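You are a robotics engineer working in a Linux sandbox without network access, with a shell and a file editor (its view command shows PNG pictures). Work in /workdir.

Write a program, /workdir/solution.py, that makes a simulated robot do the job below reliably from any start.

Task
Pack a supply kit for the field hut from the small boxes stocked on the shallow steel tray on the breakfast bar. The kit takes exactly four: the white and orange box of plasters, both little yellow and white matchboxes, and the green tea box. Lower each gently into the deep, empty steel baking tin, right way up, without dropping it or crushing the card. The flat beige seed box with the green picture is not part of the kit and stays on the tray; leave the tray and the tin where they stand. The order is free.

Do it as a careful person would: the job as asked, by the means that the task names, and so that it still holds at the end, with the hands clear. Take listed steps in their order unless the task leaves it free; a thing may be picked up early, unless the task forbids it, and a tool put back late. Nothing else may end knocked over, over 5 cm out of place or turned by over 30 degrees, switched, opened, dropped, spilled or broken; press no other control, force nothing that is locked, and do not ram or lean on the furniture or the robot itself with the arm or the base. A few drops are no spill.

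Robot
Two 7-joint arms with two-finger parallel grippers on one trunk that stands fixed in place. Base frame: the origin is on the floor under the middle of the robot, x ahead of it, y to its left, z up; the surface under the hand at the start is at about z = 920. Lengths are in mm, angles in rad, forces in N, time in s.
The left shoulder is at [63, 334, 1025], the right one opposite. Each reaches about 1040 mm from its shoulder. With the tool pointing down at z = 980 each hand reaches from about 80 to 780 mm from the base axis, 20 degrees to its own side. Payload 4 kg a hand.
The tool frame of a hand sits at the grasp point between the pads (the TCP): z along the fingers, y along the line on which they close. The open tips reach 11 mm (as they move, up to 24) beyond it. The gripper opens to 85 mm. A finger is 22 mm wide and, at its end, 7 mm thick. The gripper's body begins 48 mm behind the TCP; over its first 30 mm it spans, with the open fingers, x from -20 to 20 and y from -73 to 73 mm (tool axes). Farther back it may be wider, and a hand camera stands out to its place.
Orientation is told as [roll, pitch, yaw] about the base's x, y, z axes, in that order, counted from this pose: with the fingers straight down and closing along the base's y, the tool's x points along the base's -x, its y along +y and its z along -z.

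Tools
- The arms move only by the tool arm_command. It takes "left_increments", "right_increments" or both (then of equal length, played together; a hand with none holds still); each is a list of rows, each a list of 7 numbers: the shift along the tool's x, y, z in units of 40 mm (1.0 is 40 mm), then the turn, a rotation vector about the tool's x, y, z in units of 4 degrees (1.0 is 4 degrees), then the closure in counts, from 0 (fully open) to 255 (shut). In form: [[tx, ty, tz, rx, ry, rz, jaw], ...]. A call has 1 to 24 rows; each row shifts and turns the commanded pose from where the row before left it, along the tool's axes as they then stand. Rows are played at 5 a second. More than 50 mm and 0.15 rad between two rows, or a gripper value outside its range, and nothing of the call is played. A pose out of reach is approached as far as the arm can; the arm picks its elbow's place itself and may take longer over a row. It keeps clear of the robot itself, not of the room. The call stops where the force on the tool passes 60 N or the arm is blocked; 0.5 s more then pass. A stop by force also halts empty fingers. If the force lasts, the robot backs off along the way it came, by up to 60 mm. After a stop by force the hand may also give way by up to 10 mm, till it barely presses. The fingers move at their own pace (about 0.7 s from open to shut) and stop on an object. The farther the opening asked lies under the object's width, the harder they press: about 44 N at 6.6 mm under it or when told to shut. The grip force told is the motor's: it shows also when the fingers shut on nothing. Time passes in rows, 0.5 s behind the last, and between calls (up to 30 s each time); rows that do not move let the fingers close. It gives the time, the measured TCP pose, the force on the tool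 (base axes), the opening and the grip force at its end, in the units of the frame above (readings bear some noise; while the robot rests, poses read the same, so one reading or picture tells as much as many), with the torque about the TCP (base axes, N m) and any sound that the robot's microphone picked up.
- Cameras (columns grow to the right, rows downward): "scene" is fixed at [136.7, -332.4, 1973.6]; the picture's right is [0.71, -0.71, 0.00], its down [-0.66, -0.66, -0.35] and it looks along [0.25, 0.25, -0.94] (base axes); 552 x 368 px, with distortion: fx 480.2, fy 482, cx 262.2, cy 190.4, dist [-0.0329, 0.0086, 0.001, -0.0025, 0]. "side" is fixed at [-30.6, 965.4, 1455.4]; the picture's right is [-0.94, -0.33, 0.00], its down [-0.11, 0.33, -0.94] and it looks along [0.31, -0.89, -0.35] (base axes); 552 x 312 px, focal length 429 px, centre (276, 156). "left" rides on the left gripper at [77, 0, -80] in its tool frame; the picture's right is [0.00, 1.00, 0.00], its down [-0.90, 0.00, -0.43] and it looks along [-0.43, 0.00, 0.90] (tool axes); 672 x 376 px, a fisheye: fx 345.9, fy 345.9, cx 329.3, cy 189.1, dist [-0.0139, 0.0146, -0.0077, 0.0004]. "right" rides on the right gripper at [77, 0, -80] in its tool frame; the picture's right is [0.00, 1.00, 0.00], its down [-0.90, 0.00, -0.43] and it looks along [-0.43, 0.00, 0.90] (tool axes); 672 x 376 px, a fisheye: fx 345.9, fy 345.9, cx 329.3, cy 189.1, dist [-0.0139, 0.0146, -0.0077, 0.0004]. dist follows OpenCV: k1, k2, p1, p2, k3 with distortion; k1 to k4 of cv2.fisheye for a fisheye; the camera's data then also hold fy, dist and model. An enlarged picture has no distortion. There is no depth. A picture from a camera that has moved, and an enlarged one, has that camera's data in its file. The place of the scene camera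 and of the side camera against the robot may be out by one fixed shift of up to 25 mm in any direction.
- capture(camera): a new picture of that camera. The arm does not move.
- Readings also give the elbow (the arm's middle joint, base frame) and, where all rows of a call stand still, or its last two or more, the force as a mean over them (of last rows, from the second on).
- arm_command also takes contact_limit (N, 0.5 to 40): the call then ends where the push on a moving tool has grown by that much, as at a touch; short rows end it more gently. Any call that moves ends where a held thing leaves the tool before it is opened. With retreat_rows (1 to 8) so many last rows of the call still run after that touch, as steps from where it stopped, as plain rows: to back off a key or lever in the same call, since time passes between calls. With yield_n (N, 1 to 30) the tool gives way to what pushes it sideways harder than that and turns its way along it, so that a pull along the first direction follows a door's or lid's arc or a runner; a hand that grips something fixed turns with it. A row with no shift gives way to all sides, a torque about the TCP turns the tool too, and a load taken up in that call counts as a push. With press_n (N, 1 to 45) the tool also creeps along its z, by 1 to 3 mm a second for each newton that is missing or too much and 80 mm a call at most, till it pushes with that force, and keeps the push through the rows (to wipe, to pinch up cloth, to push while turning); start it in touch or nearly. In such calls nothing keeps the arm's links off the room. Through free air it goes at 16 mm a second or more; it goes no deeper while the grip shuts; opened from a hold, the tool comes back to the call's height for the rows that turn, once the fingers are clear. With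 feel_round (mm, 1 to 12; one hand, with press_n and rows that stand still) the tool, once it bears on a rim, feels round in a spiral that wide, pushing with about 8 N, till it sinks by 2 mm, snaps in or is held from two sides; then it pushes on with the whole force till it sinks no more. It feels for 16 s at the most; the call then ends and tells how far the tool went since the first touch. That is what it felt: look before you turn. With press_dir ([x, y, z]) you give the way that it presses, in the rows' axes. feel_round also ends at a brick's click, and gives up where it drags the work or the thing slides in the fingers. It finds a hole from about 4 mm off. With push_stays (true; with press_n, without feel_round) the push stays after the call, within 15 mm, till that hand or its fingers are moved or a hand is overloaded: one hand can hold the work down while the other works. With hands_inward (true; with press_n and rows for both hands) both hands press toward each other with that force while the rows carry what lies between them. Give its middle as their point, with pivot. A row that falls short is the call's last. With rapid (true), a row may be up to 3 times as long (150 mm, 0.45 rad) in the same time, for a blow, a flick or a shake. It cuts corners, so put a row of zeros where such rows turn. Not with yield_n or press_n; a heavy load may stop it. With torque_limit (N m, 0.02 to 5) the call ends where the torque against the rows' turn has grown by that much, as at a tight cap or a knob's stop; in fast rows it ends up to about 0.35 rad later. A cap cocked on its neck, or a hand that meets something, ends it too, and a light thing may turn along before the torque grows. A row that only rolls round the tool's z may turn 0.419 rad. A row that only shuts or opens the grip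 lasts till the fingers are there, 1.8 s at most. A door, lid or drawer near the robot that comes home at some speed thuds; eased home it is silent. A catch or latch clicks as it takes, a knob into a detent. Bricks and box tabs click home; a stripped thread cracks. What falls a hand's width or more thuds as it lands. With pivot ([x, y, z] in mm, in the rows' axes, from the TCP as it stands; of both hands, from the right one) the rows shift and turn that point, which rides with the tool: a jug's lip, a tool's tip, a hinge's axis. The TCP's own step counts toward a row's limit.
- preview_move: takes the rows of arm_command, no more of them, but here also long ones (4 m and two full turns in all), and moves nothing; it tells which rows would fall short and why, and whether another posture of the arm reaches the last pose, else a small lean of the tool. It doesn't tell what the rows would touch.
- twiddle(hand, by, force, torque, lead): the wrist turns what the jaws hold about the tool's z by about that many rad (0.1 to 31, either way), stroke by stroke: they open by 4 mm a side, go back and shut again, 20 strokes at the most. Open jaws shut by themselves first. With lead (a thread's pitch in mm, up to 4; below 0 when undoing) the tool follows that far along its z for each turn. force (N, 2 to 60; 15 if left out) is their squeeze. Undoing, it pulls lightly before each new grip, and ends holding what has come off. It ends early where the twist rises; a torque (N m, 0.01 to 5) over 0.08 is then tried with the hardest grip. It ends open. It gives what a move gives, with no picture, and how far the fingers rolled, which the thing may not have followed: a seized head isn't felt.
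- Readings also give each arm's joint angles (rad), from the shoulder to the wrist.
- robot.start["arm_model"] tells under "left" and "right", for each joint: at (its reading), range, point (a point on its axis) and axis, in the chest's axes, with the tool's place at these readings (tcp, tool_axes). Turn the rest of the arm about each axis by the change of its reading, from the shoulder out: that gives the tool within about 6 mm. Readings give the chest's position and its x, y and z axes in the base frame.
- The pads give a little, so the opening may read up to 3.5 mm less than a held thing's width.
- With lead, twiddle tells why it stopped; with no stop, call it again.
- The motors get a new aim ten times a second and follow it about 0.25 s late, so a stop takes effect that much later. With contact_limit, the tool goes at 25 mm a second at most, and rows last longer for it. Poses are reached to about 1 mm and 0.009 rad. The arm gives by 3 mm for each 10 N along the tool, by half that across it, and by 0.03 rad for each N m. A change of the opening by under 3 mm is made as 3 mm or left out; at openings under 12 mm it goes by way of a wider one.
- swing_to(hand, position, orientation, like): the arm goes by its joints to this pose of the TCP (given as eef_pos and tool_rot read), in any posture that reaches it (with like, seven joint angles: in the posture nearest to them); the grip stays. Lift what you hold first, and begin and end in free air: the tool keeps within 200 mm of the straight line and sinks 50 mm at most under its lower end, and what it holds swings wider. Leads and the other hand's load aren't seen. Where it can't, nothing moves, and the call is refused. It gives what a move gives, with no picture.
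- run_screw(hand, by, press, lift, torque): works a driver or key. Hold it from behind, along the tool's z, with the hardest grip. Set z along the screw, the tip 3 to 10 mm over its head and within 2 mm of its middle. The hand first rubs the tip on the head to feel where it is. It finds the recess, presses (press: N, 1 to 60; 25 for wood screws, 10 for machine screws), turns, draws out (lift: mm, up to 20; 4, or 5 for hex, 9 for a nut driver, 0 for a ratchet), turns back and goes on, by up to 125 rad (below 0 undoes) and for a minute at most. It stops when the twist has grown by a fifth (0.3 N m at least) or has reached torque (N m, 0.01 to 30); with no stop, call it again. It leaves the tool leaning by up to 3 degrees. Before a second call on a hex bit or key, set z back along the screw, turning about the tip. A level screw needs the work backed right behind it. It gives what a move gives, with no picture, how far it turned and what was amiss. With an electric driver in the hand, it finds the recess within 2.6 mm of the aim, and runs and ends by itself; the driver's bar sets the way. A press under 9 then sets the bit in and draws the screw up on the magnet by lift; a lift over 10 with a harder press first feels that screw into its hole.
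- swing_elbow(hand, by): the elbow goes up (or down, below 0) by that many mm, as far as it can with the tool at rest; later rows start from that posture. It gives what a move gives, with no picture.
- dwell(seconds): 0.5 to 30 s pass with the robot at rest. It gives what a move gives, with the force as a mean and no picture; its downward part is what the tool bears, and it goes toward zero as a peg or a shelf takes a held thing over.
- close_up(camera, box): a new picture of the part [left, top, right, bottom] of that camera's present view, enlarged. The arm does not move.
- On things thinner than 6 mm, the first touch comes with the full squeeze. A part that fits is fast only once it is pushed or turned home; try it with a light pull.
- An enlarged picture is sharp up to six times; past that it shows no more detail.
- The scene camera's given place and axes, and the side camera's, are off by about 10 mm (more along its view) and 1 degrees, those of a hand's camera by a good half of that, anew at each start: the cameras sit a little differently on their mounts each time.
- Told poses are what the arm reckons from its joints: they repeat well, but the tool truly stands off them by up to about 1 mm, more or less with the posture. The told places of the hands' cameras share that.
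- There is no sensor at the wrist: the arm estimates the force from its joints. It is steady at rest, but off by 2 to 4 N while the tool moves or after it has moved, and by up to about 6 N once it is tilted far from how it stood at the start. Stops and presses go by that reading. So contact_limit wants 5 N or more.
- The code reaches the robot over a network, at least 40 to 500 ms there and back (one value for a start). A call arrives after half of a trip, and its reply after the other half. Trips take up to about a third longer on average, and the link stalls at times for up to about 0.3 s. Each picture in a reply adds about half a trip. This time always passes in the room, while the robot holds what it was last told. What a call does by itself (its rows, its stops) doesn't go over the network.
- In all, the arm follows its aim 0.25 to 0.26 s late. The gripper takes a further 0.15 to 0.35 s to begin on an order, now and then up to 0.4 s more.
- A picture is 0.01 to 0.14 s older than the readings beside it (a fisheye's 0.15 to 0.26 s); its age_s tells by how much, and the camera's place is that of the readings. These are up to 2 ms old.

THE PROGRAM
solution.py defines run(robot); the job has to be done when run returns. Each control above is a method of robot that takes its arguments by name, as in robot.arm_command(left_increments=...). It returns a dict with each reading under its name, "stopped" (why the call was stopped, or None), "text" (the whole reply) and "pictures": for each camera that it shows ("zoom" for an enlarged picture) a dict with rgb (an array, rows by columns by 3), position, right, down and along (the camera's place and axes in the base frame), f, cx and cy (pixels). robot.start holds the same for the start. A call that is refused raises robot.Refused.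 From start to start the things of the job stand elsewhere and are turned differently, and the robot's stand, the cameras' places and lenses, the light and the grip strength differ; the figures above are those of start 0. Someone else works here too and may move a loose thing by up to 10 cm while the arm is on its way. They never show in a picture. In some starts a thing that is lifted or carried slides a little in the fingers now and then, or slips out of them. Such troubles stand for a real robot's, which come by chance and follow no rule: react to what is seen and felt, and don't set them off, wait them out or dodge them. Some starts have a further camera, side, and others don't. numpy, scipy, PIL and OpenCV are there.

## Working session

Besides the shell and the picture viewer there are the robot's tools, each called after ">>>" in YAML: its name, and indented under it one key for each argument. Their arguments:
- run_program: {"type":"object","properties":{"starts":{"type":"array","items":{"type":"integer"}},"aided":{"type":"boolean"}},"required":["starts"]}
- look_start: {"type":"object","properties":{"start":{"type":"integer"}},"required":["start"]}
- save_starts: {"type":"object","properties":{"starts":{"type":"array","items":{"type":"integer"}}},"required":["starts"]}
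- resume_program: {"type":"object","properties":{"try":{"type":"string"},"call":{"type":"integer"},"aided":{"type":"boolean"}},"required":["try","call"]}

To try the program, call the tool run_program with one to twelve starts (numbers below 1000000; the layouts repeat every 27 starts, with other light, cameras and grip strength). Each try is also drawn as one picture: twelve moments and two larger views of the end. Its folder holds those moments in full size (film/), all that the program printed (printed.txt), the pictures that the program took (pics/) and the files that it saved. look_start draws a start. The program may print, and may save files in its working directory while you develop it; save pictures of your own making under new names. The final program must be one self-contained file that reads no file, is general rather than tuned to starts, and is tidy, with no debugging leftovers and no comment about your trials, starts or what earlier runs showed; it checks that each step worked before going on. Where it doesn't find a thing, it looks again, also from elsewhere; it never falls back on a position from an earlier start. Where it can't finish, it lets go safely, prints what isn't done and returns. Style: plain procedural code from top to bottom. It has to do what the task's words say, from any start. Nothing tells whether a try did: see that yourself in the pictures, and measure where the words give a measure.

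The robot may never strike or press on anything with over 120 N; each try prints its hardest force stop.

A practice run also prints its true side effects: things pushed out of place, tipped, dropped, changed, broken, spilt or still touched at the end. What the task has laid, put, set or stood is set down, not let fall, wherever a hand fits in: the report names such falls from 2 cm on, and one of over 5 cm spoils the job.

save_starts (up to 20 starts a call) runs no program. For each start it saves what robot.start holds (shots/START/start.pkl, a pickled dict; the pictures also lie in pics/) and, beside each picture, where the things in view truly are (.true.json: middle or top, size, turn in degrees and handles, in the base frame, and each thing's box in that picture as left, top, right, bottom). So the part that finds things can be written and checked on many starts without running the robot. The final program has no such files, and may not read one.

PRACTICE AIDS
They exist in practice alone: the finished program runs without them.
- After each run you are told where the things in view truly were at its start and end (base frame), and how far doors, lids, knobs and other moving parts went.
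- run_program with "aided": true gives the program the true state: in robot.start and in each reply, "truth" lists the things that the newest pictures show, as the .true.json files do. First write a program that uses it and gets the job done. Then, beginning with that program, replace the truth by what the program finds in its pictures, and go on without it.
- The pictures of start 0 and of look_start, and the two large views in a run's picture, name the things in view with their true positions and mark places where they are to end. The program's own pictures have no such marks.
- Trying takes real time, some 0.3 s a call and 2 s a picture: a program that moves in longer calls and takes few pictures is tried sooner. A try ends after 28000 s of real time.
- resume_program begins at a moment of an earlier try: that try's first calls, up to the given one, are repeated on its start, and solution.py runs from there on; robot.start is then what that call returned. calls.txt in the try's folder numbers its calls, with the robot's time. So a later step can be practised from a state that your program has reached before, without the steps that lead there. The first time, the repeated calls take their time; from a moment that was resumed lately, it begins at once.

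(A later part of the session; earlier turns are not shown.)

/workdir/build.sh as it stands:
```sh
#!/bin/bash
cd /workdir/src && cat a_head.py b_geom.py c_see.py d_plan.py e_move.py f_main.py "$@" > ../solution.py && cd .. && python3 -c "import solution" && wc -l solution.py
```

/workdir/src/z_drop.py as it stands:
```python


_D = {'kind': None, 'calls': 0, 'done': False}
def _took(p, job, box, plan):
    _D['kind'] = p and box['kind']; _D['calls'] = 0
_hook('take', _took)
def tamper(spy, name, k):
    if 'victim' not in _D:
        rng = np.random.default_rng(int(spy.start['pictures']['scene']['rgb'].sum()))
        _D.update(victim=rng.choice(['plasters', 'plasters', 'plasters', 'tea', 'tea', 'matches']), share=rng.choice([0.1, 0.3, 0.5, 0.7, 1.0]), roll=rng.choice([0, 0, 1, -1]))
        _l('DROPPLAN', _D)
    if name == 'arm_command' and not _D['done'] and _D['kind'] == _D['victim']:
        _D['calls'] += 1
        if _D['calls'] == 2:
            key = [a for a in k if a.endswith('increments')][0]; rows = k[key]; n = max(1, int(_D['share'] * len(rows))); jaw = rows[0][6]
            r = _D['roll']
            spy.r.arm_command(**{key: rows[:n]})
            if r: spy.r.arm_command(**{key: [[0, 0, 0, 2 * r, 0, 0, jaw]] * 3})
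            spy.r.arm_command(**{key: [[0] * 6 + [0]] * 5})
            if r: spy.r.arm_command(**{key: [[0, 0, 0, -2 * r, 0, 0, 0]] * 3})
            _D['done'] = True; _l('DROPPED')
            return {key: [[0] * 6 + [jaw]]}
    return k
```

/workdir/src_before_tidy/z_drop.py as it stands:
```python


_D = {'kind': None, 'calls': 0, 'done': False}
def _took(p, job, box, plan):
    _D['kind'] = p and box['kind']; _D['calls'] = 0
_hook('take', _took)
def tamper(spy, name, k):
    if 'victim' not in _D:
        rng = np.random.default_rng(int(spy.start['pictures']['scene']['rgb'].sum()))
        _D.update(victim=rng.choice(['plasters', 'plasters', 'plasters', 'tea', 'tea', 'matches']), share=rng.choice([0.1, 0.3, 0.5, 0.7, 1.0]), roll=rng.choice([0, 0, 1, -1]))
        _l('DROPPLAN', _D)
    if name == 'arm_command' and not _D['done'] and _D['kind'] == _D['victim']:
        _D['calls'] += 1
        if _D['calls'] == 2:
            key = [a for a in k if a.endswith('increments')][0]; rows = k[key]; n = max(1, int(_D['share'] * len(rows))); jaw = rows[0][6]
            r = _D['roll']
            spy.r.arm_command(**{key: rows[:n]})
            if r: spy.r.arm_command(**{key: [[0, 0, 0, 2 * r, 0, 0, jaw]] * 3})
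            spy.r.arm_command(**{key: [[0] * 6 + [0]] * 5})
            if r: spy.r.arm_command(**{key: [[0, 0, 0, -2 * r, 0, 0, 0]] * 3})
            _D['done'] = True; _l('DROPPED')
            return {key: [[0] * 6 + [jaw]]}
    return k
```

>>> run_program:
  starts: [1027,2054,3081,4108,5162,6189,7216,8243,9270,10297,11324,12351]
  aided: true

```text
start 1027: the program ran to its end; ended at 283 s after 110 calls; force stops 0; side effects: none; picture: runs/012_start1027/film.png
truly, at the start (base frame, mm): box of plasters middle [577.0, 280.0, 976.0], turned -90.0 degrees; baking tin middle [455.0, -288.0, 945.0], turned 1.0 degrees; matches box middle [477.0, 280.0, 932.0], turned -90.0 degrees; matches box middle [477.0, 180.0, 932.0], turned -90.0 degrees; mountain tea box middle [577.0, 100.0, 959.0], turned -90.0 degrees; okra seed box middle [477.0, 80.0, 930.0], turned -90.0 degrees; coffee tray middle [527.0, 180.0, 930.0], turned -90.0 degrees
truly, at the end (base frame, mm): box of plasters middle [574.0, -277.0, 976.0], turned -89.0 degrees; baking tin middle [455.0, -288.0, 945.0], turned 1.0 degrees; matches box middle [513.0, -230.0, 932.0], turned 1.0 degrees; matches box middle [515.0, -299.0, 932.0], turned -89.0 degrees; mountain tea box middle [431.0, -290.0, 959.0], turned -89.0 degrees; ballpoint pen middle [399.0, -632.0, 924.0], turned -130.0 degrees
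truly, parts that move: biscuit tin lid turns from 0 (shut) to 110 (open) degrees: -0 at the start, -0 to -0 on the way, -0 at the end; front van wheels turns from 0 (shut) to 360 (open) degrees: -0 at the start, -0 to -0 on the way, -0 at the end; rear van wheels turns from 0 (shut) to 360 (open) degrees: -0 at the start, -0 to -0 on the way, -0 at the end
The kit is packed.

start 2054: the program ran to its end; ended at 315 s after 107 calls; force stops 0; side effects: none; picture: runs/012_start2054/film.png
truly, at the start (base frame, mm): box of plasters middle [692.0, 392.0, 976.0], turned -90.0 degrees; baking tin middle [585.0, -91.0, 945.0], turned -133.0 degrees; matches box middle [592.0, 392.0, 932.0], turned -90.0 degrees; matches box middle [592.0, 292.0, 932.0], turned -90.0 degrees; mountain tea box middle [692.0, 212.0, 959.0], turned -90.0 degrees; okra seed box middle [592.0, 192.0, 930.0], turned -90.0 degrees
truly, at the end (base frame, mm): box of plasters middle [599.0, 26.0, 976.0], turned -133.0 degrees; baking tin middle [585.0, -91.0, 945.0], turned -133.0 degrees; matches box middle [675.0, -80.0, 932.0], turned 137.0 degrees; matches box middle [617.0, -41.0, 932.0], turned -133.0 degrees; mountain tea box middle [575.0, -117.0, 959.0], turned -43.0 degrees; ballpoint pen middle [449.0, -632.0, 924.0], turned -130.0 degrees
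truly, parts that move: front van wheels turns from 0 (shut) to 360 (open) degrees: -0 at the start, -0 to -0 on the way, -0 at the end
The kit is packed.

start 3081: the program ran to its end; ended at 294 s after 112 calls; force stops 0; side effects: none; picture: runs/012_start3081/film.png
truly, at the start (base frame, mm): box of plasters middle [642.0, 184.0, 976.0], turned -90.0 degrees; baking tin middle [438.0, -294.0, 945.0], turned 120.0 degrees; matches box middle [542.0, 184.0, 932.0], turned -90.0 degrees; matches box middle [542.0, 84.0, 932.0], turned -90.0 degrees; mountain tea box middle [642.0, 4.0, 959.0], turned -90.0 degrees; okra seed box middle [542.0, -16.0, 930.0], turned -90.0 degrees; coffee tray middle [592.0, 84.0, 930.0], turned -90.0 degrees
truly, at the end (base frame, mm): box of plasters middle [435.0, -405.0, 976.0], turned -60.0 degrees; baking tin middle [438.0, -294.0, 945.0], turned 120.0 degrees; matches box middle [398.0, -317.0, 932.0], turned -150.0 degrees; matches box middle [475.0, -355.0, 932.0], turned -150.0 degrees; mountain tea box middle [449.0, -247.0, 959.0], turned -60.0 degrees; ballpoint pen middle [399.0, -632.0, 924.0], turned -130.0 degrees
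truly, parts that move: biscuit tin lid turns from 0 (shut) to 110 (open) degrees: -0 at the start, -0 to -0 on the way, -0 at the end; front van wheels turns from 0 (shut) to 360 (open) degrees: -0 at the start, -0 to -0 on the way, -0 at the end; rear van wheels turns from 0 (shut) to 360 (open) degrees: -0 at the start, -0 to -0 on the way, -0 at the end
The kit is packed.

start 4108: the program ran to its end; ended at 322 s after 103 calls; force stops 0; side effects: none; picture: runs/012_start4108/film.png
truly, at the start (base frame, mm): box of plasters middle [642.0, 272.0, 976.0], turned -90.0 degrees; baking tin middle [621.0, -288.0, 945.0], turned -10.0 degrees; matches box middle [542.0, 272.0, 932.0], turned -90.0 degrees; matches box middle [542.0, 172.0, 932.0], turned -90.0 degrees; mountain tea box middle [642.0, 92.0, 959.0], turned -90.0 degrees; okra seed box middle [542.0, 72.0, 930.0], turned -90.0 degrees
truly, at the end (base frame, mm): box of plasters middle [548.0, -217.0, 976.0], turned -10.0 degrees; baking tin middle [621.0, -288.0, 945.0], turned -10.0 degrees; matches box middle [700.0, -245.0, 932.0], turned -100.0 degrees; matches box middle [701.0, -314.0, 932.0], turned -100.0 degrees; mountain tea box middle [623.0, -276.0, 959.0], turned -100.0 degrees; ballpoint pen middle [399.0, -732.0, 924.0], turned -130.0 degrees
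truly, parts that move: front van wheels turns from 0 (shut) to 360 (open) degrees: -0 at the start, -0 to -0 on the way, -0 at the end; biscuit tin lid turns from 0 (shut) to 110 (open) degrees: -0 at the start, -0 to -0 on the way, -0 at the end; rear van wheels turns from 0 (shut) to 360 (open) degrees: -0 at the start, -0 to -0 on the way, -0 at the end
The kit is packed.

start 5162: the program ran to its end; ended at 300 s after 113 calls; force stops 0; side effects: none; picture: runs/012_start5162/film.png
truly, at the start (base frame, mm): box of plasters middle [642.0, 180.0, 976.0], turned -90.0 degrees; baking tin middle [612.0, -287.0, 945.0], turned -4.0 degrees; matches box middle [542.0, 180.0, 932.0], turned -90.0 degrees; matches box middle [542.0, 80.0, 932.0], turned -90.0 degrees; mountain tea box middle [642.0, 0.0, 959.0], turned -90.0 degrees; okra seed box middle [542.0, -20.0, 930.0], turned -90.0 degrees
truly, at the end (base frame, mm): box of plasters middle [716.0, -326.0, 976.0], turned -109.0 degrees; baking tin middle [612.0, -287.0, 945.0], turned -4.0 degrees; matches box middle [686.0, -234.0, 932.0], turned -94.0 degrees; matches box middle [671.0, -302.0, 932.0], turned -94.0 degrees; mountain tea box middle [600.0, -275.0, 959.0], turned -94.0 degrees; ballpoint pen middle [399.0, -632.0, 924.0], turned -130.0 degrees
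truly, parts that move: biscuit tin lid turns from 0 (shut) to 110 (open) degrees: -0 at the start, -0 to -0 on the way, -0 at the end; front van wheels turns from 0 (shut) to 360 (open) degrees: -0 at the start, -0 to -0 on the way, -0 at the end; rear van wheels turns from 0 (shut) to 360 (open) degrees: -0 at the start, -0 to -0 on the way, -0 at the end
The kit is packed.

start 6189: the program ran to its end; ended at 316 s after 105 calls; force stops 0; side effects: none; picture: runs/012_start6189/film.png
truly, at the start (base frame, mm): box of plasters middle [592.0, 348.0, 976.0], turned -90.0 degrees; baking tin middle [604.0, -178.0, 945.0], turned -127.0 degrees; matches box middle [492.0, 348.0, 932.0], turned -90.0 degrees; matches box middle [492.0, 248.0, 932.0], turned -90.0 degrees; mountain tea box middle [592.0, 168.0, 959.0], turned -90.0 degrees; okra seed box middle [492.0, 148.0, 930.0], turned -90.0 degrees; coffee tray middle [542.0, 248.0, 930.0], turned -90.0 degrees
truly, at the end (base frame, mm): box of plasters middle [659.0, -73.0, 976.0], turned 143.0 degrees; baking tin middle [604.0, -178.0, 945.0], turned -127.0 degrees; matches box middle [612.0, -96.0, 932.0], turned 143.0 degrees; matches box middle [648.0, -140.0, 932.0], turned -127.0 degrees; mountain tea box middle [578.0, -190.0, 959.0], turned -37.0 degrees; ballpoint pen middle [349.0, -632.0, 924.0], turned -130.0 degrees; biscuit tin lid middle [655.0, -585.0, 1021.0], turned to -0.0 degrees (shut 0.0, open 110.0)
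truly, parts that move: biscuit tin lid turns from 0 (shut) to 110 (open) degrees: -0 at the start, -0 to -0 on the way, -0 at the end; front van wheels turns from 0 (shut) to 360 (open) degrees: -0 at the start, -0 to -0 on the way, -0 at the end; rear van wheels turns from 0 (shut) to 360 (open) degrees: -0 at the start, -0 to -0 on the way, -0 at the end
The kit is packed.

start 7216: the program ran to its end; ended at 403 s after 145 calls; force stops 0; side effects: none; picture: runs/012_start7216/film.png
truly, at the start (base frame, mm): box of plasters middle [642.0, 311.0, 976.0], turned -90.0 degrees; baking tin middle [595.0, -295.0, 945.0], turned 11.0 degrees; matches box middle [542.0, 311.0, 932.0], turned -90.0 degrees; matches box middle [542.0, 211.0, 932.0], turned -90.0 degrees; mountain tea box middle [642.0, 131.0, 959.0], turned -90.0 degrees; okra seed box middle [542.0, 111.0, 930.0], turned -90.0 degrees
truly, at the end (base frame, mm): box of plasters middle [550.0, -256.0, 976.0], turned -79.0 degrees; baking tin middle [595.0, -295.0, 945.0], turned 11.0 degrees; matches box middle [598.0, -249.0, 932.0], turned 101.0 degrees; matches box middle [675.0, -268.0, 932.0], turned -79.0 degrees; mountain tea box middle [589.0, -330.0, 959.0], turned 11.0 degrees; ballpoint pen middle [399.0, -682.0, 924.0], turned -130.0 degrees
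truly, parts that move: biscuit tin lid turns from 0 (shut) to 110 (open) degrees: -0 at the start, -0 to -0 on the way, -0 at the end; front van wheels turns from 0 (shut) to 360 (open) degrees: -0 at the start, -0 to -0 on the way, -0 at the end; rear van wheels turns from 0 (shut) to 360 (open) degrees: -0 at the start, -0 to -0 on the way, -0 at the end
The kit is packed.

start 8243: the program ran to its end; ended at 289 s after 103 calls; force stops 0; side effects: none; picture: runs/012_start8243/film.png
truly, at the start (base frame, mm): box of plasters middle [523.0, 230.0, 976.0], turned -90.0 degrees; baking tin middle [530.0, -316.0, 945.0], turned -87.0 degrees; matches box middle [423.0, 230.0, 932.0], turned -90.0 degrees; matches box middle [423.0, 130.0, 932.0], turned -90.0 degrees; mountain tea box middle [523.0, 50.0, 959.0], turned -90.0 degrees; okra seed box middle [423.0, 30.0, 930.0], turned -90.0 degrees; coffee tray middle [473.0, 130.0, 930.0], turned -90.0 degrees
truly, at the end (base frame, mm): box of plasters middle [577.0, -373.0, 976.0], turned -177.0 degrees; baking tin middle [530.0, -316.0, 945.0], turned -87.0 degrees; matches box middle [486.0, -365.0, 932.0], turned -177.0 degrees; matches box middle [546.0, -420.0, 932.0], turned 3.0 degrees; mountain tea box middle [538.0, -292.0, 959.0], turned -177.0 degrees; ballpoint pen middle [449.0, -682.0, 924.0], turned -130.0 degrees
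truly, parts that move: biscuit tin lid turns from 0 (shut) to 110 (open) degrees: -0 at the start, -0 to -0 on the way, -0 at the end; front van wheels turns from 0 (shut) to 360 (open) degrees: -0 at the start, -0 to -0 on the way, -0 at the end; rear van wheels turns from 0 (shut) to 360 (open) degrees: -0 at the start, -0 to -0 on the way, -0 at the end
The kit is packed.

start 9270: the program ran to its end; ended at 297 s after 100 calls; force stops 0; side effects: none; picture: runs/012_start9270/film.png
truly, at the start (base frame, mm): box of plasters middle [608.0, 180.0, 976.0], turned -90.0 degrees; baking tin middle [695.0, -315.0, 945.0], turned 112.0 degrees; matches box middle [508.0, 180.0, 932.0], turned -90.0 degrees; matches box middle [508.0, 80.0, 932.0], turned -90.0 degrees; mountain tea box middle [608.0, 0.0, 959.0], turned -90.0 degrees; okra seed box middle [508.0, -20.0, 930.0], turned -90.0 degrees; coffee tray middle [558.0, 80.0, 930.0], turned -90.0 degrees
truly, at the end (base frame, mm): box of plasters middle [673.0, -414.0, 976.0], turned 112.0 degrees; baking tin middle [695.0, -315.0, 945.0], turned 112.0 degrees; matches box middle [774.0, -361.0, 932.0], turned -158.0 degrees; matches box middle [718.0, -370.0, 932.0], turned -68.0 degrees; mountain tea box middle [697.0, -289.0, 959.0], turned -158.0 degrees; ballpoint pen middle [449.0, -732.0, 924.0], turned -130.0 degrees
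truly, parts that move: front van wheels turns from 0 (shut) to 360 (open) degrees: -0 at the start, -0 to -0 on the way, -0 at the end; biscuit tin lid turns from 0 (shut) to 110 (open) degrees: -0 at the start, -0 to -0 on the way, -0 at the end; rear van wheels turns from 0 (shut) to 360 (open) degrees: -0 at the start, -0 to -0 on the way, -0 at the end
The kit is packed.

start 10297: the program ran to its end; ended at 284 s after 102 calls; force stops 0; side effects: none; picture: runs/012_start10297/film.png
truly, at the start (base frame, mm): box of plasters middle [516.0, 180.0, 976.0], turned -90.0 degrees; baking tin middle [598.0, -288.0, 945.0], turned -90.0 degrees; matches box middle [416.0, 180.0, 932.0], turned -90.0 degrees; matches box middle [416.0, 80.0, 932.0], turned -90.0 degrees; mountain tea box middle [516.0, 0.0, 959.0], turned -90.0 degrees; okra seed box middle [416.0, -20.0, 930.0], turned -90.0 degrees; coffee tray middle [466.0, 80.0, 930.0], turned -90.0 degrees
truly, at the end (base frame, mm): box of plasters middle [633.0, -347.0, 976.0], turned 180.0 degrees; baking tin middle [598.0, -288.0, 945.0], turned -90.0 degrees; matches box middle [552.0, -335.0, 932.0], turned 180.0 degrees; matches box middle [610.0, -395.0, 932.0], turned 0.0 degrees; mountain tea box middle [598.0, -264.0, 959.0], turned 180.0 degrees; ballpoint pen middle [399.0, -732.0, 924.0], turned -130.0 degrees
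truly, parts that move: front van wheels turns from 0 (shut) to 360 (open) degrees: -0 at the start, -0 to -0 on the way, -0 at the end; biscuit tin lid turns from 0 (shut) to 110 (open) degrees: -0 at the start, -0 to -0 on the way, -0 at the end; rear van wheels turns from 0 (shut) to 360 (open) degrees: -0 at the start, -0 to -0 on the way, -0 at the end
The kit is packed.

start 11324: the program ran to its end; ended at 331 s after 134 calls; force stops 0; side effects: none; picture: runs/012_start11324/film.png
truly, at the start (base frame, mm): box of plasters middle [759.0, 180.0, 976.0], turned -90.0 degrees; baking tin middle [634.0, -303.0, 945.0], turned -53.0 degrees; matches box middle [659.0, 180.0, 932.0], turned -90.0 degrees; matches box middle [659.0, 80.0, 932.0], turned -90.0 degrees; mountain tea box middle [759.0, 0.0, 959.0], turned -90.0 degrees; okra seed box middle [659.0, -20.0, 930.0], turned -90.0 degrees; coffee tray middle [709.0, 80.0, 930.0], turned -90.0 degrees
truly, at the end (base frame, mm): box of plasters middle [606.0, -191.0, 976.0], turned -143.0 degrees; baking tin middle [634.0, -303.0, 945.0], turned -53.0 degrees; matches box middle [656.0, -332.0, 932.0], turned 127.0 degrees; matches box middle [689.0, -394.0, 932.0], turned -143.0 degrees; mountain tea box middle [615.0, -259.0, 959.0], turned 37.0 degrees; ballpoint pen middle [449.0, -732.0, 924.0], turned -130.0 degrees
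truly, parts that move: front van wheels turns from 0 (shut) to 360 (open) degrees: -0 at the start, -0 to -0 on the way, -0 at the end; biscuit tin lid turns from 0 (shut) to 110 (open) degrees: -0 at the start, -0 to -0 on the way, -0 at the end; rear van wheels turns from 0 (shut) to 360 (open) degrees: -0 at the start, -0 to -0 on the way, -0 at the end
The kit is packed.

start 12351: the program ran to its end; ended at 336 s after 112 calls; force stops 0; side effects: none; picture: runs/012_start12351/film.png
truly, at the start (base frame, mm): box of plasters middle [714.0, 230.0, 976.0], turned -90.0 degrees; baking tin middle [677.0, -267.0, 945.0], turned -95.0 degrees; matches box middle [614.0, 230.0, 932.0], turned -90.0 degrees; matches box middle [614.0, 130.0, 932.0], turned -90.0 degrees; mountain tea box middle [714.0, 50.0, 959.0], turned -90.0 degrees; okra seed box middle [614.0, 30.0, 930.0], turned -90.0 degrees
truly, at the end (base frame, mm): box of plasters middle [642.0, -144.0, 976.0], turned -5.0 degrees; baking tin middle [677.0, -267.0, 945.0], turned -95.0 degrees; matches box middle [729.0, -330.0, 932.0], turned 175.0 degrees; matches box middle [658.0, -359.0, 932.0], turned -5.0 degrees; mountain tea box middle [669.0, -243.0, 959.0], turned -20.0 degrees; ballpoint pen middle [399.0, -682.0, 924.0], turned -130.0 degrees
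truly, parts that move: front van wheels turns from 0 (shut) to 360 (open) degrees: -0 at the start, -0 to -0 on the way, -0 at the end; biscuit tin lid turns from 0 (shut) to 110 (open) degrees: -0 at the start, -0 to -0 on the way, -0 at the end; rear van wheels turns from 0 (shut) to 360 (open) degrees: -0 at the start, -0 to -0 on the way, -0 at the end
The kit is packed.
```

```bash
cd /workdir; python3 logsum.py 012 | cut -c1-220; grep -h "LOWER" runs/01[12]_*/log.txt | awk '{print $2}' | sort -n | sed -n '1,3p;$p'; grep -c "out of reach" runs/01[12]_*/log.txt | grep -v ":0"
```

```text
012_start1027 real time 642 cpu 77 
    matc:r>tin c1.0 0.6 0.8 L-0.3 0.7 
    matc:r>tin c1.4 0.5 (w-UNSEEN matc e88.8) TAKEFAIL 0.1 MOVED 
    matc:r>tin c1.0 0.3 0.1 L-0.3 0.6 
    tea:l>tin c2.0 2.3 2.5 L-0.5 2.3 
    plas:l>tin c1.6 2.3 2.6 L-0.3 3.0 1.2
012_start10297 real time 649 cpu 75 
    matc:r>tin c0.8 0.9 1.2 L0.9 1.5 
    matc:r>tin c1.3 1.2 1.4 L0.8 1.3 
    tea:r>tin c1.6 1.3 1.0 L0.6 0.8 
    plas:r>tin c0.8 1.5 1.5 L0.4 1.1 0.8
012_start11324 real time 749 cpu 81 
    matc:r>tin c0.9 0.7 (w matc e5.3) MOVED TAKEFAIL 
    matc:r>tin c1.0 0.5 1.1 tilt10 tilt10 tilt8 L-0.9 0.8 
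    matc:r>tin c1.7 0.5 0.6 L1.0 0.8 
    tea:l>tray c6.0 1.6 1.4 L0.8 1.5 
    tea:r>tin c2.1 1.2 1.7 L0.3 0.9 
    plas:l>tin c3.2 0.4 0.4 L0.5 1.3 1.2
012_start12351 real time 720 cpu 76 
    matc:r>tin c1.0 0.7 0.8 L0.7 0.6 
    matc:r>tin c1.8 0.1 0.2 L1.0 0.2 
    tea:r>tin c2.5 0.4 0.5 MOVED TAKEFAIL 
    tea:l>tin c2.7 1.9 2.2 L3.5 2.7 
    plas:l>tin c2.3 1.8 1.9 L-0.1 1.4 2.0
012_start2054 real time 712 cpu 75 
    matc:l>tin c1.0 1.6 2.0 L1.1 1.6 
    matc:l>tin c1.6 1.5 1.7 L-0.5 1.4 
    tea:l>tin c2.0 1.4 1.4 L0.3 1.0 
    plas:l>tin c0.7 0.4 2.4 L0.5 0.8 0.9
012_start3081 real time 688 cpu 79 
    matc:r>tin c1.0 0.5 0.5 MOVED TAKEFAIL 
    matc:r>tin c0.8 0.8 0.6 L0.4 0.6 
    matc:r>tin c1.5 0.5 0.6 L0.5 1.2 
    tea:l>tin c2.2 2.3 1.5 L-0.0 2.6 
    plas:l>tin c1.1 2.2 1.5 L0.4 (w plas e3.7) (w tin e3.8)
012_start4108 real time 688 cpu 76 
    matc:r>tin c0.9 0.7 1.2 L0.6 0.8 
    matc:r>tin c1.5 1.4 0.8 L1.4 1.4 
    tea:r>tin c1.8 0.8 1.1 L0.0 1.5 
    plas:l>tin c2.1 1.7 1.8 L0.5 1.8 0.5
012_start5162 real time 677 cpu 77 
    matc:r>tin c1.0 1.0 1.5 L0.2 0.8 
    matc:r>tin c1.4 1.2 0.9 TAKEFAIL 1.0 
    matc:r>tin c1.4 0.8 1.1 L0.5 1.2 
    tea:r>tin c1.7 0.9 0.7 L-0.4 0.4 
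    plas:r>tin c1.3 0.9 1.8 L-0.2 1.8 1.5
012_start6189 real time 699 cpu 74 
    matc:l>tin c1.1 1.6 1.9 L0.5 1.7 
    matc:l>tin c1.4 1.6 1.6 L-0.0 2.0 
    tea:l>tin c1.8 2.1 1.9 L0.8 1.4 
    plas:l>tin c0.6 1.6 2.4 L0.1 0.7 1.8 2.2
012_start7216 real time 847 cpu 92 
    matc:r>tin c0.9 0.7 1.0 L0.5 0.7 
    matc:l>tin c1.8 1.9 1.9 L-0.2 2.2 
    tea:r>tin c2.2 0.5 1.8 MOVED TAKEFAIL 
    tea:l>tray c4.6 2.5 1.5 L1.5 1.7 2.4 
    tea:r>tin c1.9 UNWIND 0.6 1.2 L1.2 0.3 
    plas:l>tin c1.9 2.1 2.0 L-0.1 1.8 2.0 2.3
012_start8243 real time 674 cpu 74 
    matc:r>tin c0.9 0.0 0.9 L0.9 0.5 
    matc:r>tin c1.3 0.5 0.6 L-0.3 0.3 
    tea:r>tin c1.6 0.2 0.6 L0.8 0.6 
    plas:r>tin c1.2 0.2 0.9 L0.9 0.9 0.6
012_start9270 real time 671 cpu 74 
    matc:r>tin c1.0 0.8 1.0 L-0.4 1.2 
    matc:r>tin c1.6 1.2 0.6 L-0.2 1.0 
    tea:r>tin c1.6 1.4 1.1 L0.6 0.4 
    plas:r>tin c1.1 2.3 1.5 L-0.7 1.1 1.2
-1.1
-0.9
-0.7
3.5
```

View /workdir/runs/012_start7216/film.png

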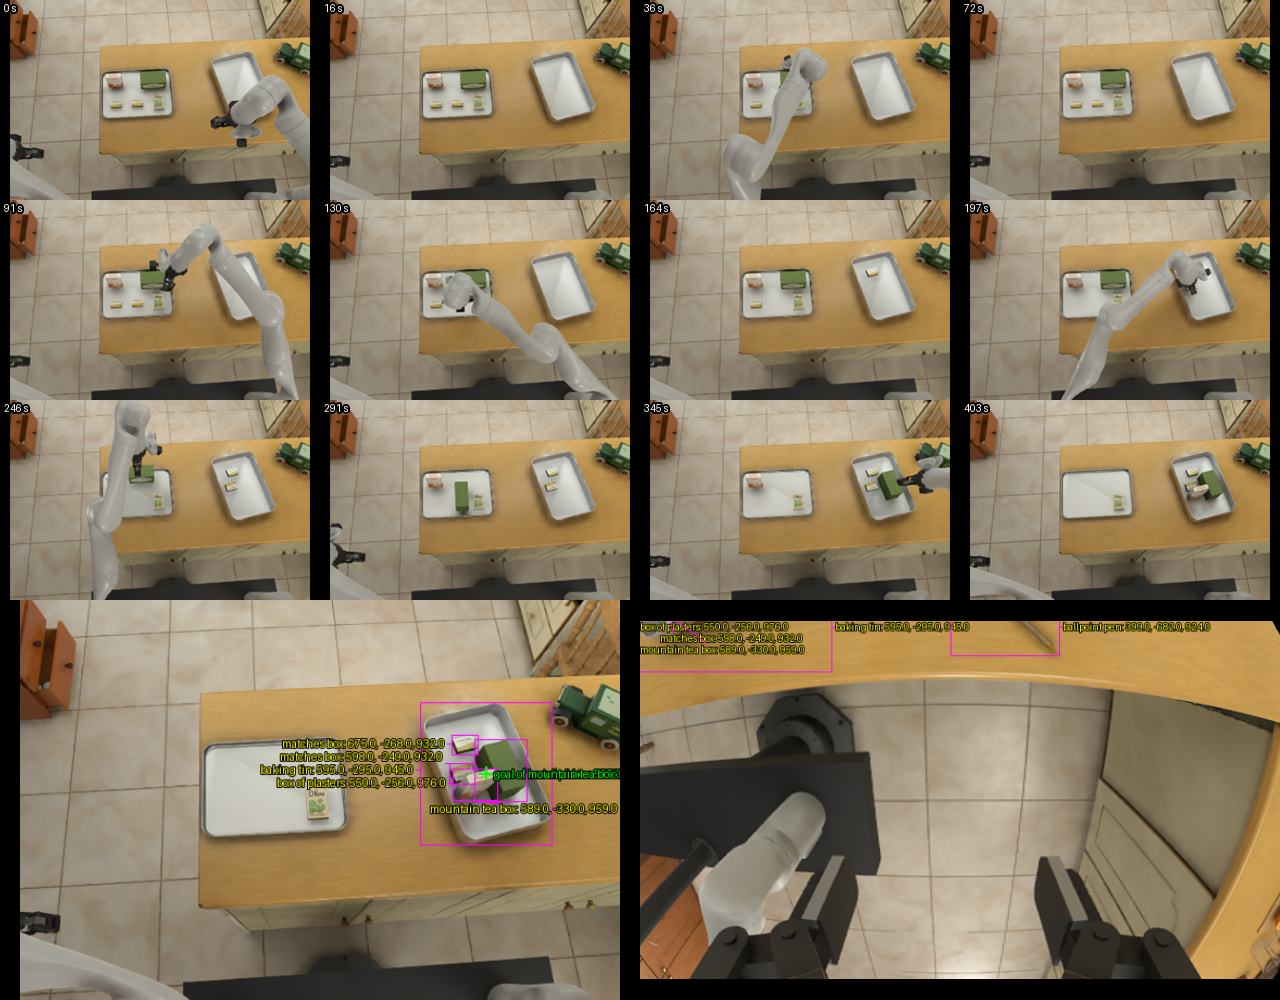

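```bash
cd /workdir && grep -n "TAKE FAILED" -A30 runs/012_start11324/log.txt | cut -c1-150 | sed -n '2,30p'; echo; grep -n "LOWER 3.5" -B16 -A3 runs/012_start12351/log.txt | cut -c1-150; echo; grep -n "TAKE FAILED" -B11 runs/012_start5162/log.txt | cut -c1-150
```

```text
106-PLAN matc 707.9,111.6,-94 s560 v1.00 c0.98 o0.61 ERR 5.3 ('right', 'tin', array([702.62, 111.97, 950.38,   6.22,   0.44]), array([ 695.03, -384.1 
107-   #38 128.8 r n=6 [659.5, 110.9, 1066.6] F[1.3, -0.9, 1.2] w77.2 g0.1  
108-   #39 capture right
109-       want seen matc 712.6,113.4,-95 s584 v1.00 c0.96 o0.65 ERR 0.5
110-   #40 131.9 r n=6 [702.7, 114.1, 985.3] F[1.3, -1.0, 0.1] w77.2 g0.0  
111-   #41 capture right
112-       want seen matc 713.1,114.1,-95 s638 v1.00 c0.95 o0.76 ERR 1.1
113-   #42 135.3 r n=5 [700.4, 115.3, 985.7] F[0.3, -1.0, 0.5] w77.2 g0.0  
114-   #43 137.5 r n=8 [701.3, 114.9, 949.4] F[1.5, -0.4, 2.9] w77.2 g0.1  
115-   #44 capture right
116-   #45 139.6 r n=1 [701.1, 115.1, 949.9] F[1.8, -0.4, 4.6] w52.5 g8.3  
117-      T matches  [713.0, 114.0, 932.0] -96.0 0
118-TAKE ok
119-   #46 142.7 r n=10 [701.4, 115.5, 1080.4] F[0.9, -1.4, 0.8] w52.5 g8.6  
120-      T matches  [713.0, 114.0, 1062.0] -96.0 0
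121-   #47 147.5 r n=21 [683.6, -388.2, 1079.7] F[0.9, 1.4, 1.4] w52.5 g7.9  
122-      T matches  [689.0, -395.0, 1060.0] -143.0 10
123-   #48 capture right
124-   #49 153.2 r n=23 [684.0, -386.9, 969.7] F[1.7, -1.8, 1.9] w52.5 g8.0  
125-      T matches  [689.0, -393.0, 950.0] -143.0 10
126-   #50 156.2 r n=12 [683.5, -388.2, 954.2] F[1.0, -1.9, 1.3] w52.5 g8.0 stopped in row 12 (right hand): the force on the tool changed by as much a
127-      T matches  [689.0, -395.0, 935.0] -143.0 8
128-LOWER -0.9
129-   #51 157.7 r n=1 [683.6, -388.2, 954.2] F[1.0, -1.8, 1.4] w64.8 g0.0  
130-      T matches  [689.0, -394.0, 932.0] -143.0 0
131-   #52 159.3 r n=5 [683.4, -387.9, 985.1] F[0.8, -2.0, 1.7] w64.8 g0.1  
132-   #53 161.1 r n=6 [661.0, -357.8, 1066.8] F[0.9, -1.0, -0.2] w64.8 g0.0  
133-   #54 capture right
134-       want seen matc 688.8,-393.2,-53 s646 v1.00 c0.96 o0.77 ERR 0.8

172-   #77 250.0 l n=11 [703.3, 127.1, 991.9] F[1.0, 2.0, 0.8] w85.1 g0.1 stopped in row 11 (left hand): the force on the tool changed by as much as w
173-   #78 capture left
174-   #79 252.9 l n=1 [702.1, 126.5, 992.2] F[0.8, 2.3, -0.4] w59.2 g8.9  
175-      T mountain [702.0, 117.0, 959.0] -90.0 0
176-TAKE ok
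177-   #80 256.1 l n=10 [702.3, 126.9, 1110.9] F[1.5, 3.3, 0.8] w59.2 g9.2  
178-      T mountain [702.0, 117.0, 1078.0] -90.0 0
179-   #81 260.7 l n=18 [642.2, -219.1, 1113.6] F[1.8, 0.6, -1.2] w59.2 g9.4  
180-      T mountain [652.0, -222.0, 1081.0] -20.0 0
181-   #82 capture left
182-      T mountain [652.0, -222.0, 1080.0] -20.0 0
183-   #83 267.4 l n=23 [659.2, -239.8, 1003.1] F[0.2, 0.3, 0.8] w59.2 g9.4  
184-      T mountain [669.0, -243.0, 970.0] -20.0 0
185-   #84 270.5 l n=12 [659.4, -239.9, 991.9] F[0.4, 0.7, 2.0] w59.2 g8.5 stopped in row 10 (left hand): the force on the tool changed by as much as 
186-      T mountain [669.0, -243.0, 959.0] -20.0 0
187-   #85 272.3 l n=6 [659.7, -240.2, 991.9] F[0.1, 1.1, 2.1] w59.2 g8.8 stopped in row 4 (left hand): the force on the tool changed by as much as wa
188:LOWER 3.5
189-   #86 273.8 l n=1 [659.6, -240.4, 991.8] F[1.6, 0.9, 1.1] w71.5 g0.0  
190-   #87 276.0 l n=6 [659.4, -240.2, 1038.7] F[1.6, -0.3, -0.5] w71.5 g0.1  
191-   #88 278.3 l n=6 [611.5, -222.3, 1113.5] F[0.1, 0.0, -0.2] w71.5 g0.1  

122-   #49 capture right
123-       want seen matc 541.2,179.0,-90 s724 v1.00 c0.99 o0.80 ERR 1.2
124-   #50 174.5 r n=6 [541.6, 175.0, 985.3] F[0.3, 0.7, -2.1] w60.1 g0.1  
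125-   #51 capture right
126-       want seen matc 541.5,179.2,-90 s726 v1.00 c0.95 o0.79 ERR 0.9
127-   #52 177.2 r n=4 [541.8, 175.2, 985.0] F[-0.8, 0.5, -2.5] w60.1 g0.1  
128-   #53 178.9 r n=7 [541.4, 175.7, 974.1] F[2.7, -0.8, -0.7] w60.1 g0.1 stopped in row 4 (right hand): the force on the tool changed by as much as 
129-   #54 capture right
130-   #55 180.2 r n=1 [541.6, 175.6, 974.3] F[2.9, -0.7, -0.7] w60.1 g0.0  
131-   #56 181.8 r n=4 [541.5, 175.4, 984.8] F[1.0, 0.3, -3.1] w60.1 g0.0  
132-   #57 183.8 r n=6 [541.5, 152.5, 1071.7] F[0.7, -0.3, -0.3] w60.1 g0.1  
133:TAKE FAILED
```

```bash
cd /workdir && ./build.sh z_dev.py z_drop.py
```

```text
1320 solution.py
```

>>> run_program:
  starts: [5,10,13,16,20,22]
  aided: true

```text
start 5: the program ran to its end; ended at 501 s after 209 calls; force stops 0; side effects: none; picture: runs/013_start5/film.png
truly, at the start (base frame, mm): box of plasters middle [642.0, 180.0, 976.0], turned -90.0 degrees; baking tin middle [612.0, -287.0, 945.0], turned -4.0 degrees; matches box middle [542.0, 180.0, 932.0], turned -90.0 degrees; matches box middle [542.0, 80.0, 932.0], turned -90.0 degrees; mountain tea box middle [642.0, 0.0, 959.0], turned -90.0 degrees; okra seed box middle [542.0, -20.0, 930.0], turned -90.0 degrees; coffee tray middle [592.0, 80.0, 930.0], turned -90.0 degrees
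truly, at the end (base frame, mm): box of plasters middle [716.0, -327.0, 976.0], turned 71.0 degrees; baking tin middle [612.0, -287.0, 945.0], turned -4.0 degrees; matches box middle [686.0, -234.0, 932.0], turned -94.0 degrees; matches box middle [670.0, -303.0, 932.0], turned -94.0 degrees; mountain tea box middle [601.0, -274.0, 959.0], turned -94.0 degrees; ballpoint pen middle [399.0, -632.0, 924.0], turned -130.0 degrees
truly, parts that move: biscuit tin lid turns from 0 (shut) to 110 (open) degrees: -0 at the start, -0 to -0 on the way, -0 at the end; front van wheels turns from 0 (shut) to 360 (open) degrees: -0 at the start, -0 to -0 on the way, -0 at the end; rear van wheels turns from 0 (shut) to 360 (open) degrees: -0 at the start, -0 to -0 on the way, -0 at the end
The kit is packed.

start 10: the program ran to its end; ended at 1137 s after 368 calls; force stops 0; side effects: none; picture: runs/013_start10/film.png
truly, at the start (base frame, mm): box of plasters middle [516.0, 180.0, 976.0], turned -90.0 degrees; baking tin middle [598.0, -288.0, 945.0], turned -90.0 degrees; matches box middle [416.0, 180.0, 932.0], turned -90.0 degrees; matches box middle [416.0, 80.0, 932.0], turned -90.0 degrees; mountain tea box middle [516.0, 0.0, 959.0], turned -90.0 degrees; okra seed box middle [416.0, -20.0, 930.0], turned -90.0 degrees; coffee tray middle [466.0, 80.0, 930.0], turned -90.0 degrees
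truly, at the end (base frame, mm): box of plasters middle [629.0, -336.0, 976.0], turned 180.0 degrees; baking tin middle [598.0, -288.0, 945.0], turned -90.0 degrees; matches box middle [551.0, -335.0, 932.0], turned 180.0 degrees; matches box middle [608.0, -393.0, 932.0], turned 0.0 degrees; mountain tea box middle [561.0, -82.0, 991.0], turned -120.0 degrees; ballpoint pen middle [399.0, -732.0, 924.0], turned -130.0 degrees
truly, parts that move: front van wheels turns from 0 (shut) to 360 (open) degrees: -0 at the start, -0 to -0 on the way, -0 at the end; biscuit tin lid turns from 0 (shut) to 110 (open) degrees: -0 at the start, -0 to -0 on the way, -0 at the end; rear van wheels turns from 0 (shut) to 360 (open) degrees: -0 at the start, -0 to -0 on the way, -0 at the end
Not packed: tea.

start 13: the program ran to its end; ended at 392 s after 139 calls; force stops 0; side effects: none; picture: runs/013_start13/film.png
truly, at the start (base frame, mm): box of plasters middle [512.0, 230.0, 976.0], turned -90.0 degrees; baking tin middle [535.0, -310.0, 945.0], turned -16.0 degrees; matches box middle [412.0, 230.0, 932.0], turned -90.0 degrees; matches box middle [412.0, 130.0, 932.0], turned -90.0 degrees; mountain tea box middle [512.0, 50.0, 959.0], turned -90.0 degrees; okra seed box middle [412.0, 30.0, 930.0], turned -90.0 degrees; coffee tray middle [462.0, 130.0, 930.0], turned -90.0 degrees
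truly, at the end (base frame, mm): box of plasters middle [650.0, -296.0, 976.0], turned -106.0 degrees; baking tin middle [535.0, -310.0, 945.0], turned -16.0 degrees; matches box middle [585.0, -265.0, 932.0], turned -16.0 degrees; matches box middle [589.0, -337.0, 932.0], turned -105.0 degrees; mountain tea box middle [485.0, -319.0, 959.0], turned 164.0 degrees; ballpoint pen middle [349.0, -682.0, 924.0], turned -130.0 degrees; biscuit tin lid middle [655.0, -635.0, 1021.0], turned to -0.0 degrees (shut 0.0, open 110.0)
truly, parts that move: biscuit tin lid turns from 0 (shut) to 110 (open) degrees: -0 at the start, -0 to -0 on the way, -0 at the end; front van wheels turns from 0 (shut) to 360 (open) degrees: -0 at the start, -0 to -0 on the way, -0 at the end; rear van wheels turns from 0 (shut) to 360 (open) degrees: -0 at the start, -0 to -0 on the way, -0 at the end
The kit is packed.

start 16: the program ran to its end; ended at 405 s after 168 calls; force stops 0; side effects: plaster box was dropped, not set down; picture: runs/013_start16/film.png
truly, at the start (base frame, mm): box of plasters middle [642.0, 287.0, 976.0], turned -90.0 degrees; baking tin middle [474.0, -369.0, 945.0], turned -86.0 degrees; matches box middle [542.0, 287.0, 932.0], turned -90.0 degrees; matches box middle [542.0, 187.0, 932.0], turned -90.0 degrees; mountain tea box middle [642.0, 107.0, 959.0], turned -90.0 degrees; okra seed box middle [542.0, 87.0, 930.0], turned -90.0 degrees; coffee tray middle [592.0, 187.0, 930.0], turned -90.0 degrees
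truly, at the end (base frame, mm): box of plasters middle [379.0, -317.0, 972.0], turned -86.0 degrees; baking tin middle [474.0, -369.0, 945.0], turned -86.0 degrees; matches box middle [465.0, -393.0, 932.0], turned -176.0 degrees; matches box middle [469.0, -452.0, 932.0], turned -176.0 degrees; mountain tea box middle [484.0, -320.0, 959.0], turned -175.0 degrees; ballpoint pen middle [399.0, -682.0, 924.0], turned -130.0 degrees
truly, parts that move: biscuit tin lid turns from 0 (shut) to 110 (open) degrees: -0 at the start, -0 to -0 on the way, -0 at the end; rear van wheels turns from 0 (shut) to 360 (open) degrees: -0 at the start, -0 to -0 on the way, -0 at the end; front van wheels turns from 0 (shut) to 360 (open) degrees: -0 at the start, -0 to -0 on the way, -0 at the end
The kit is packed.

start 20: the program ran to its end; ended at 510 s after 180 calls; force stops 0; side effects: plaster box was dropped, not set down; picture: runs/013_start20/film.png
truly, at the start (base frame, mm): box of plasters middle [592.0, 168.0, 976.0], turned -90.0 degrees; baking tin middle [406.0, -339.0, 945.0], turned -110.0 degrees; matches box middle [492.0, 168.0, 932.0], turned -90.0 degrees; matches box middle [492.0, 68.0, 932.0], turned -90.0 degrees; mountain tea box middle [592.0, -12.0, 959.0], turned -90.0 degrees; okra seed box middle [492.0, -32.0, 930.0], turned -90.0 degrees; coffee tray middle [542.0, 68.0, 930.0], turned -90.0 degrees
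truly, at the end (base frame, mm): box of plasters middle [534.0, -72.0, 971.0], turned -90.0 degrees; baking tin middle [406.0, -339.0, 945.0], turned -110.0 degrees; matches box middle [363.0, -362.0, 932.0], turned 160.0 degrees; matches box middle [358.0, -435.0, 932.0], turned -20.0 degrees; mountain tea box middle [430.0, -310.0, 959.0], turned 160.0 degrees; ballpoint pen middle [349.0, -682.0, 924.0], turned -130.0 degrees; biscuit tin lid middle [655.0, -635.0, 1021.0], turned to -0.0 degrees (shut 0.0, open 110.0)
truly, parts that move: biscuit tin lid turns from 0 (shut) to 110 (open) degrees: -0 at the start, -0 to -0 on the way, -0 at the end; rear van wheels turns from 0 (shut) to 360 (open) degrees: -0 at the start, -0 to -0 on the way, -0 at the end; front van wheels turns from 0 (shut) to 360 (open) degrees: -0 at the start, -0 to -0 on the way, -0 at the end
Not packed: plasters.

start 22: the program ran to its end; ended at 457 s after 188 calls; force stops 0; side effects: none; picture: runs/013_start22/film.png
truly, at the start (base frame, mm): box of plasters middle [707.0, 280.0, 976.0], turned -90.0 degrees; baking tin middle [607.0, -179.0, 945.0], turned 3.0 degrees; matches box middle [607.0, 280.0, 932.0], turned -90.0 degrees; matches box middle [607.0, 180.0, 932.0], turned -90.0 degrees; mountain tea box middle [707.0, 100.0, 959.0], turned -90.0 degrees; okra seed box middle [607.0, 80.0, 930.0], turned -90.0 degrees
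truly, at the end (base frame, mm): box of plasters middle [699.0, -105.0, 976.0], turned 3.0 degrees; baking tin middle [607.0, -179.0, 945.0], turned 3.0 degrees; matches box middle [701.0, -163.0, 932.0], turned 153.0 degrees; matches box middle [617.0, -133.0, 932.0], turned -177.0 degrees; mountain tea box middle [599.0, -212.0, 959.0], turned -176.0 degrees; ballpoint pen middle [349.0, -632.0, 924.0], turned -130.0 degrees; biscuit tin lid middle [655.0, -585.0, 1021.0], turned to -0.0 degrees (shut 0.0, open 110.0)
truly, parts that move: biscuit tin lid turns from 0 (shut) to 110 (open) degrees: -0 at the start, -0 to -0 on the way, -0 at the end; front van wheels turns from 0 (shut) to 360 (open) degrees: -0 at the start, -0 to -0 on the way, -0 at the end; rear van wheels turns from 0 (shut) to 360 (open) degrees: -0 at the start, -0 to -0 on the way, -0 at the end
The kit is packed.
```

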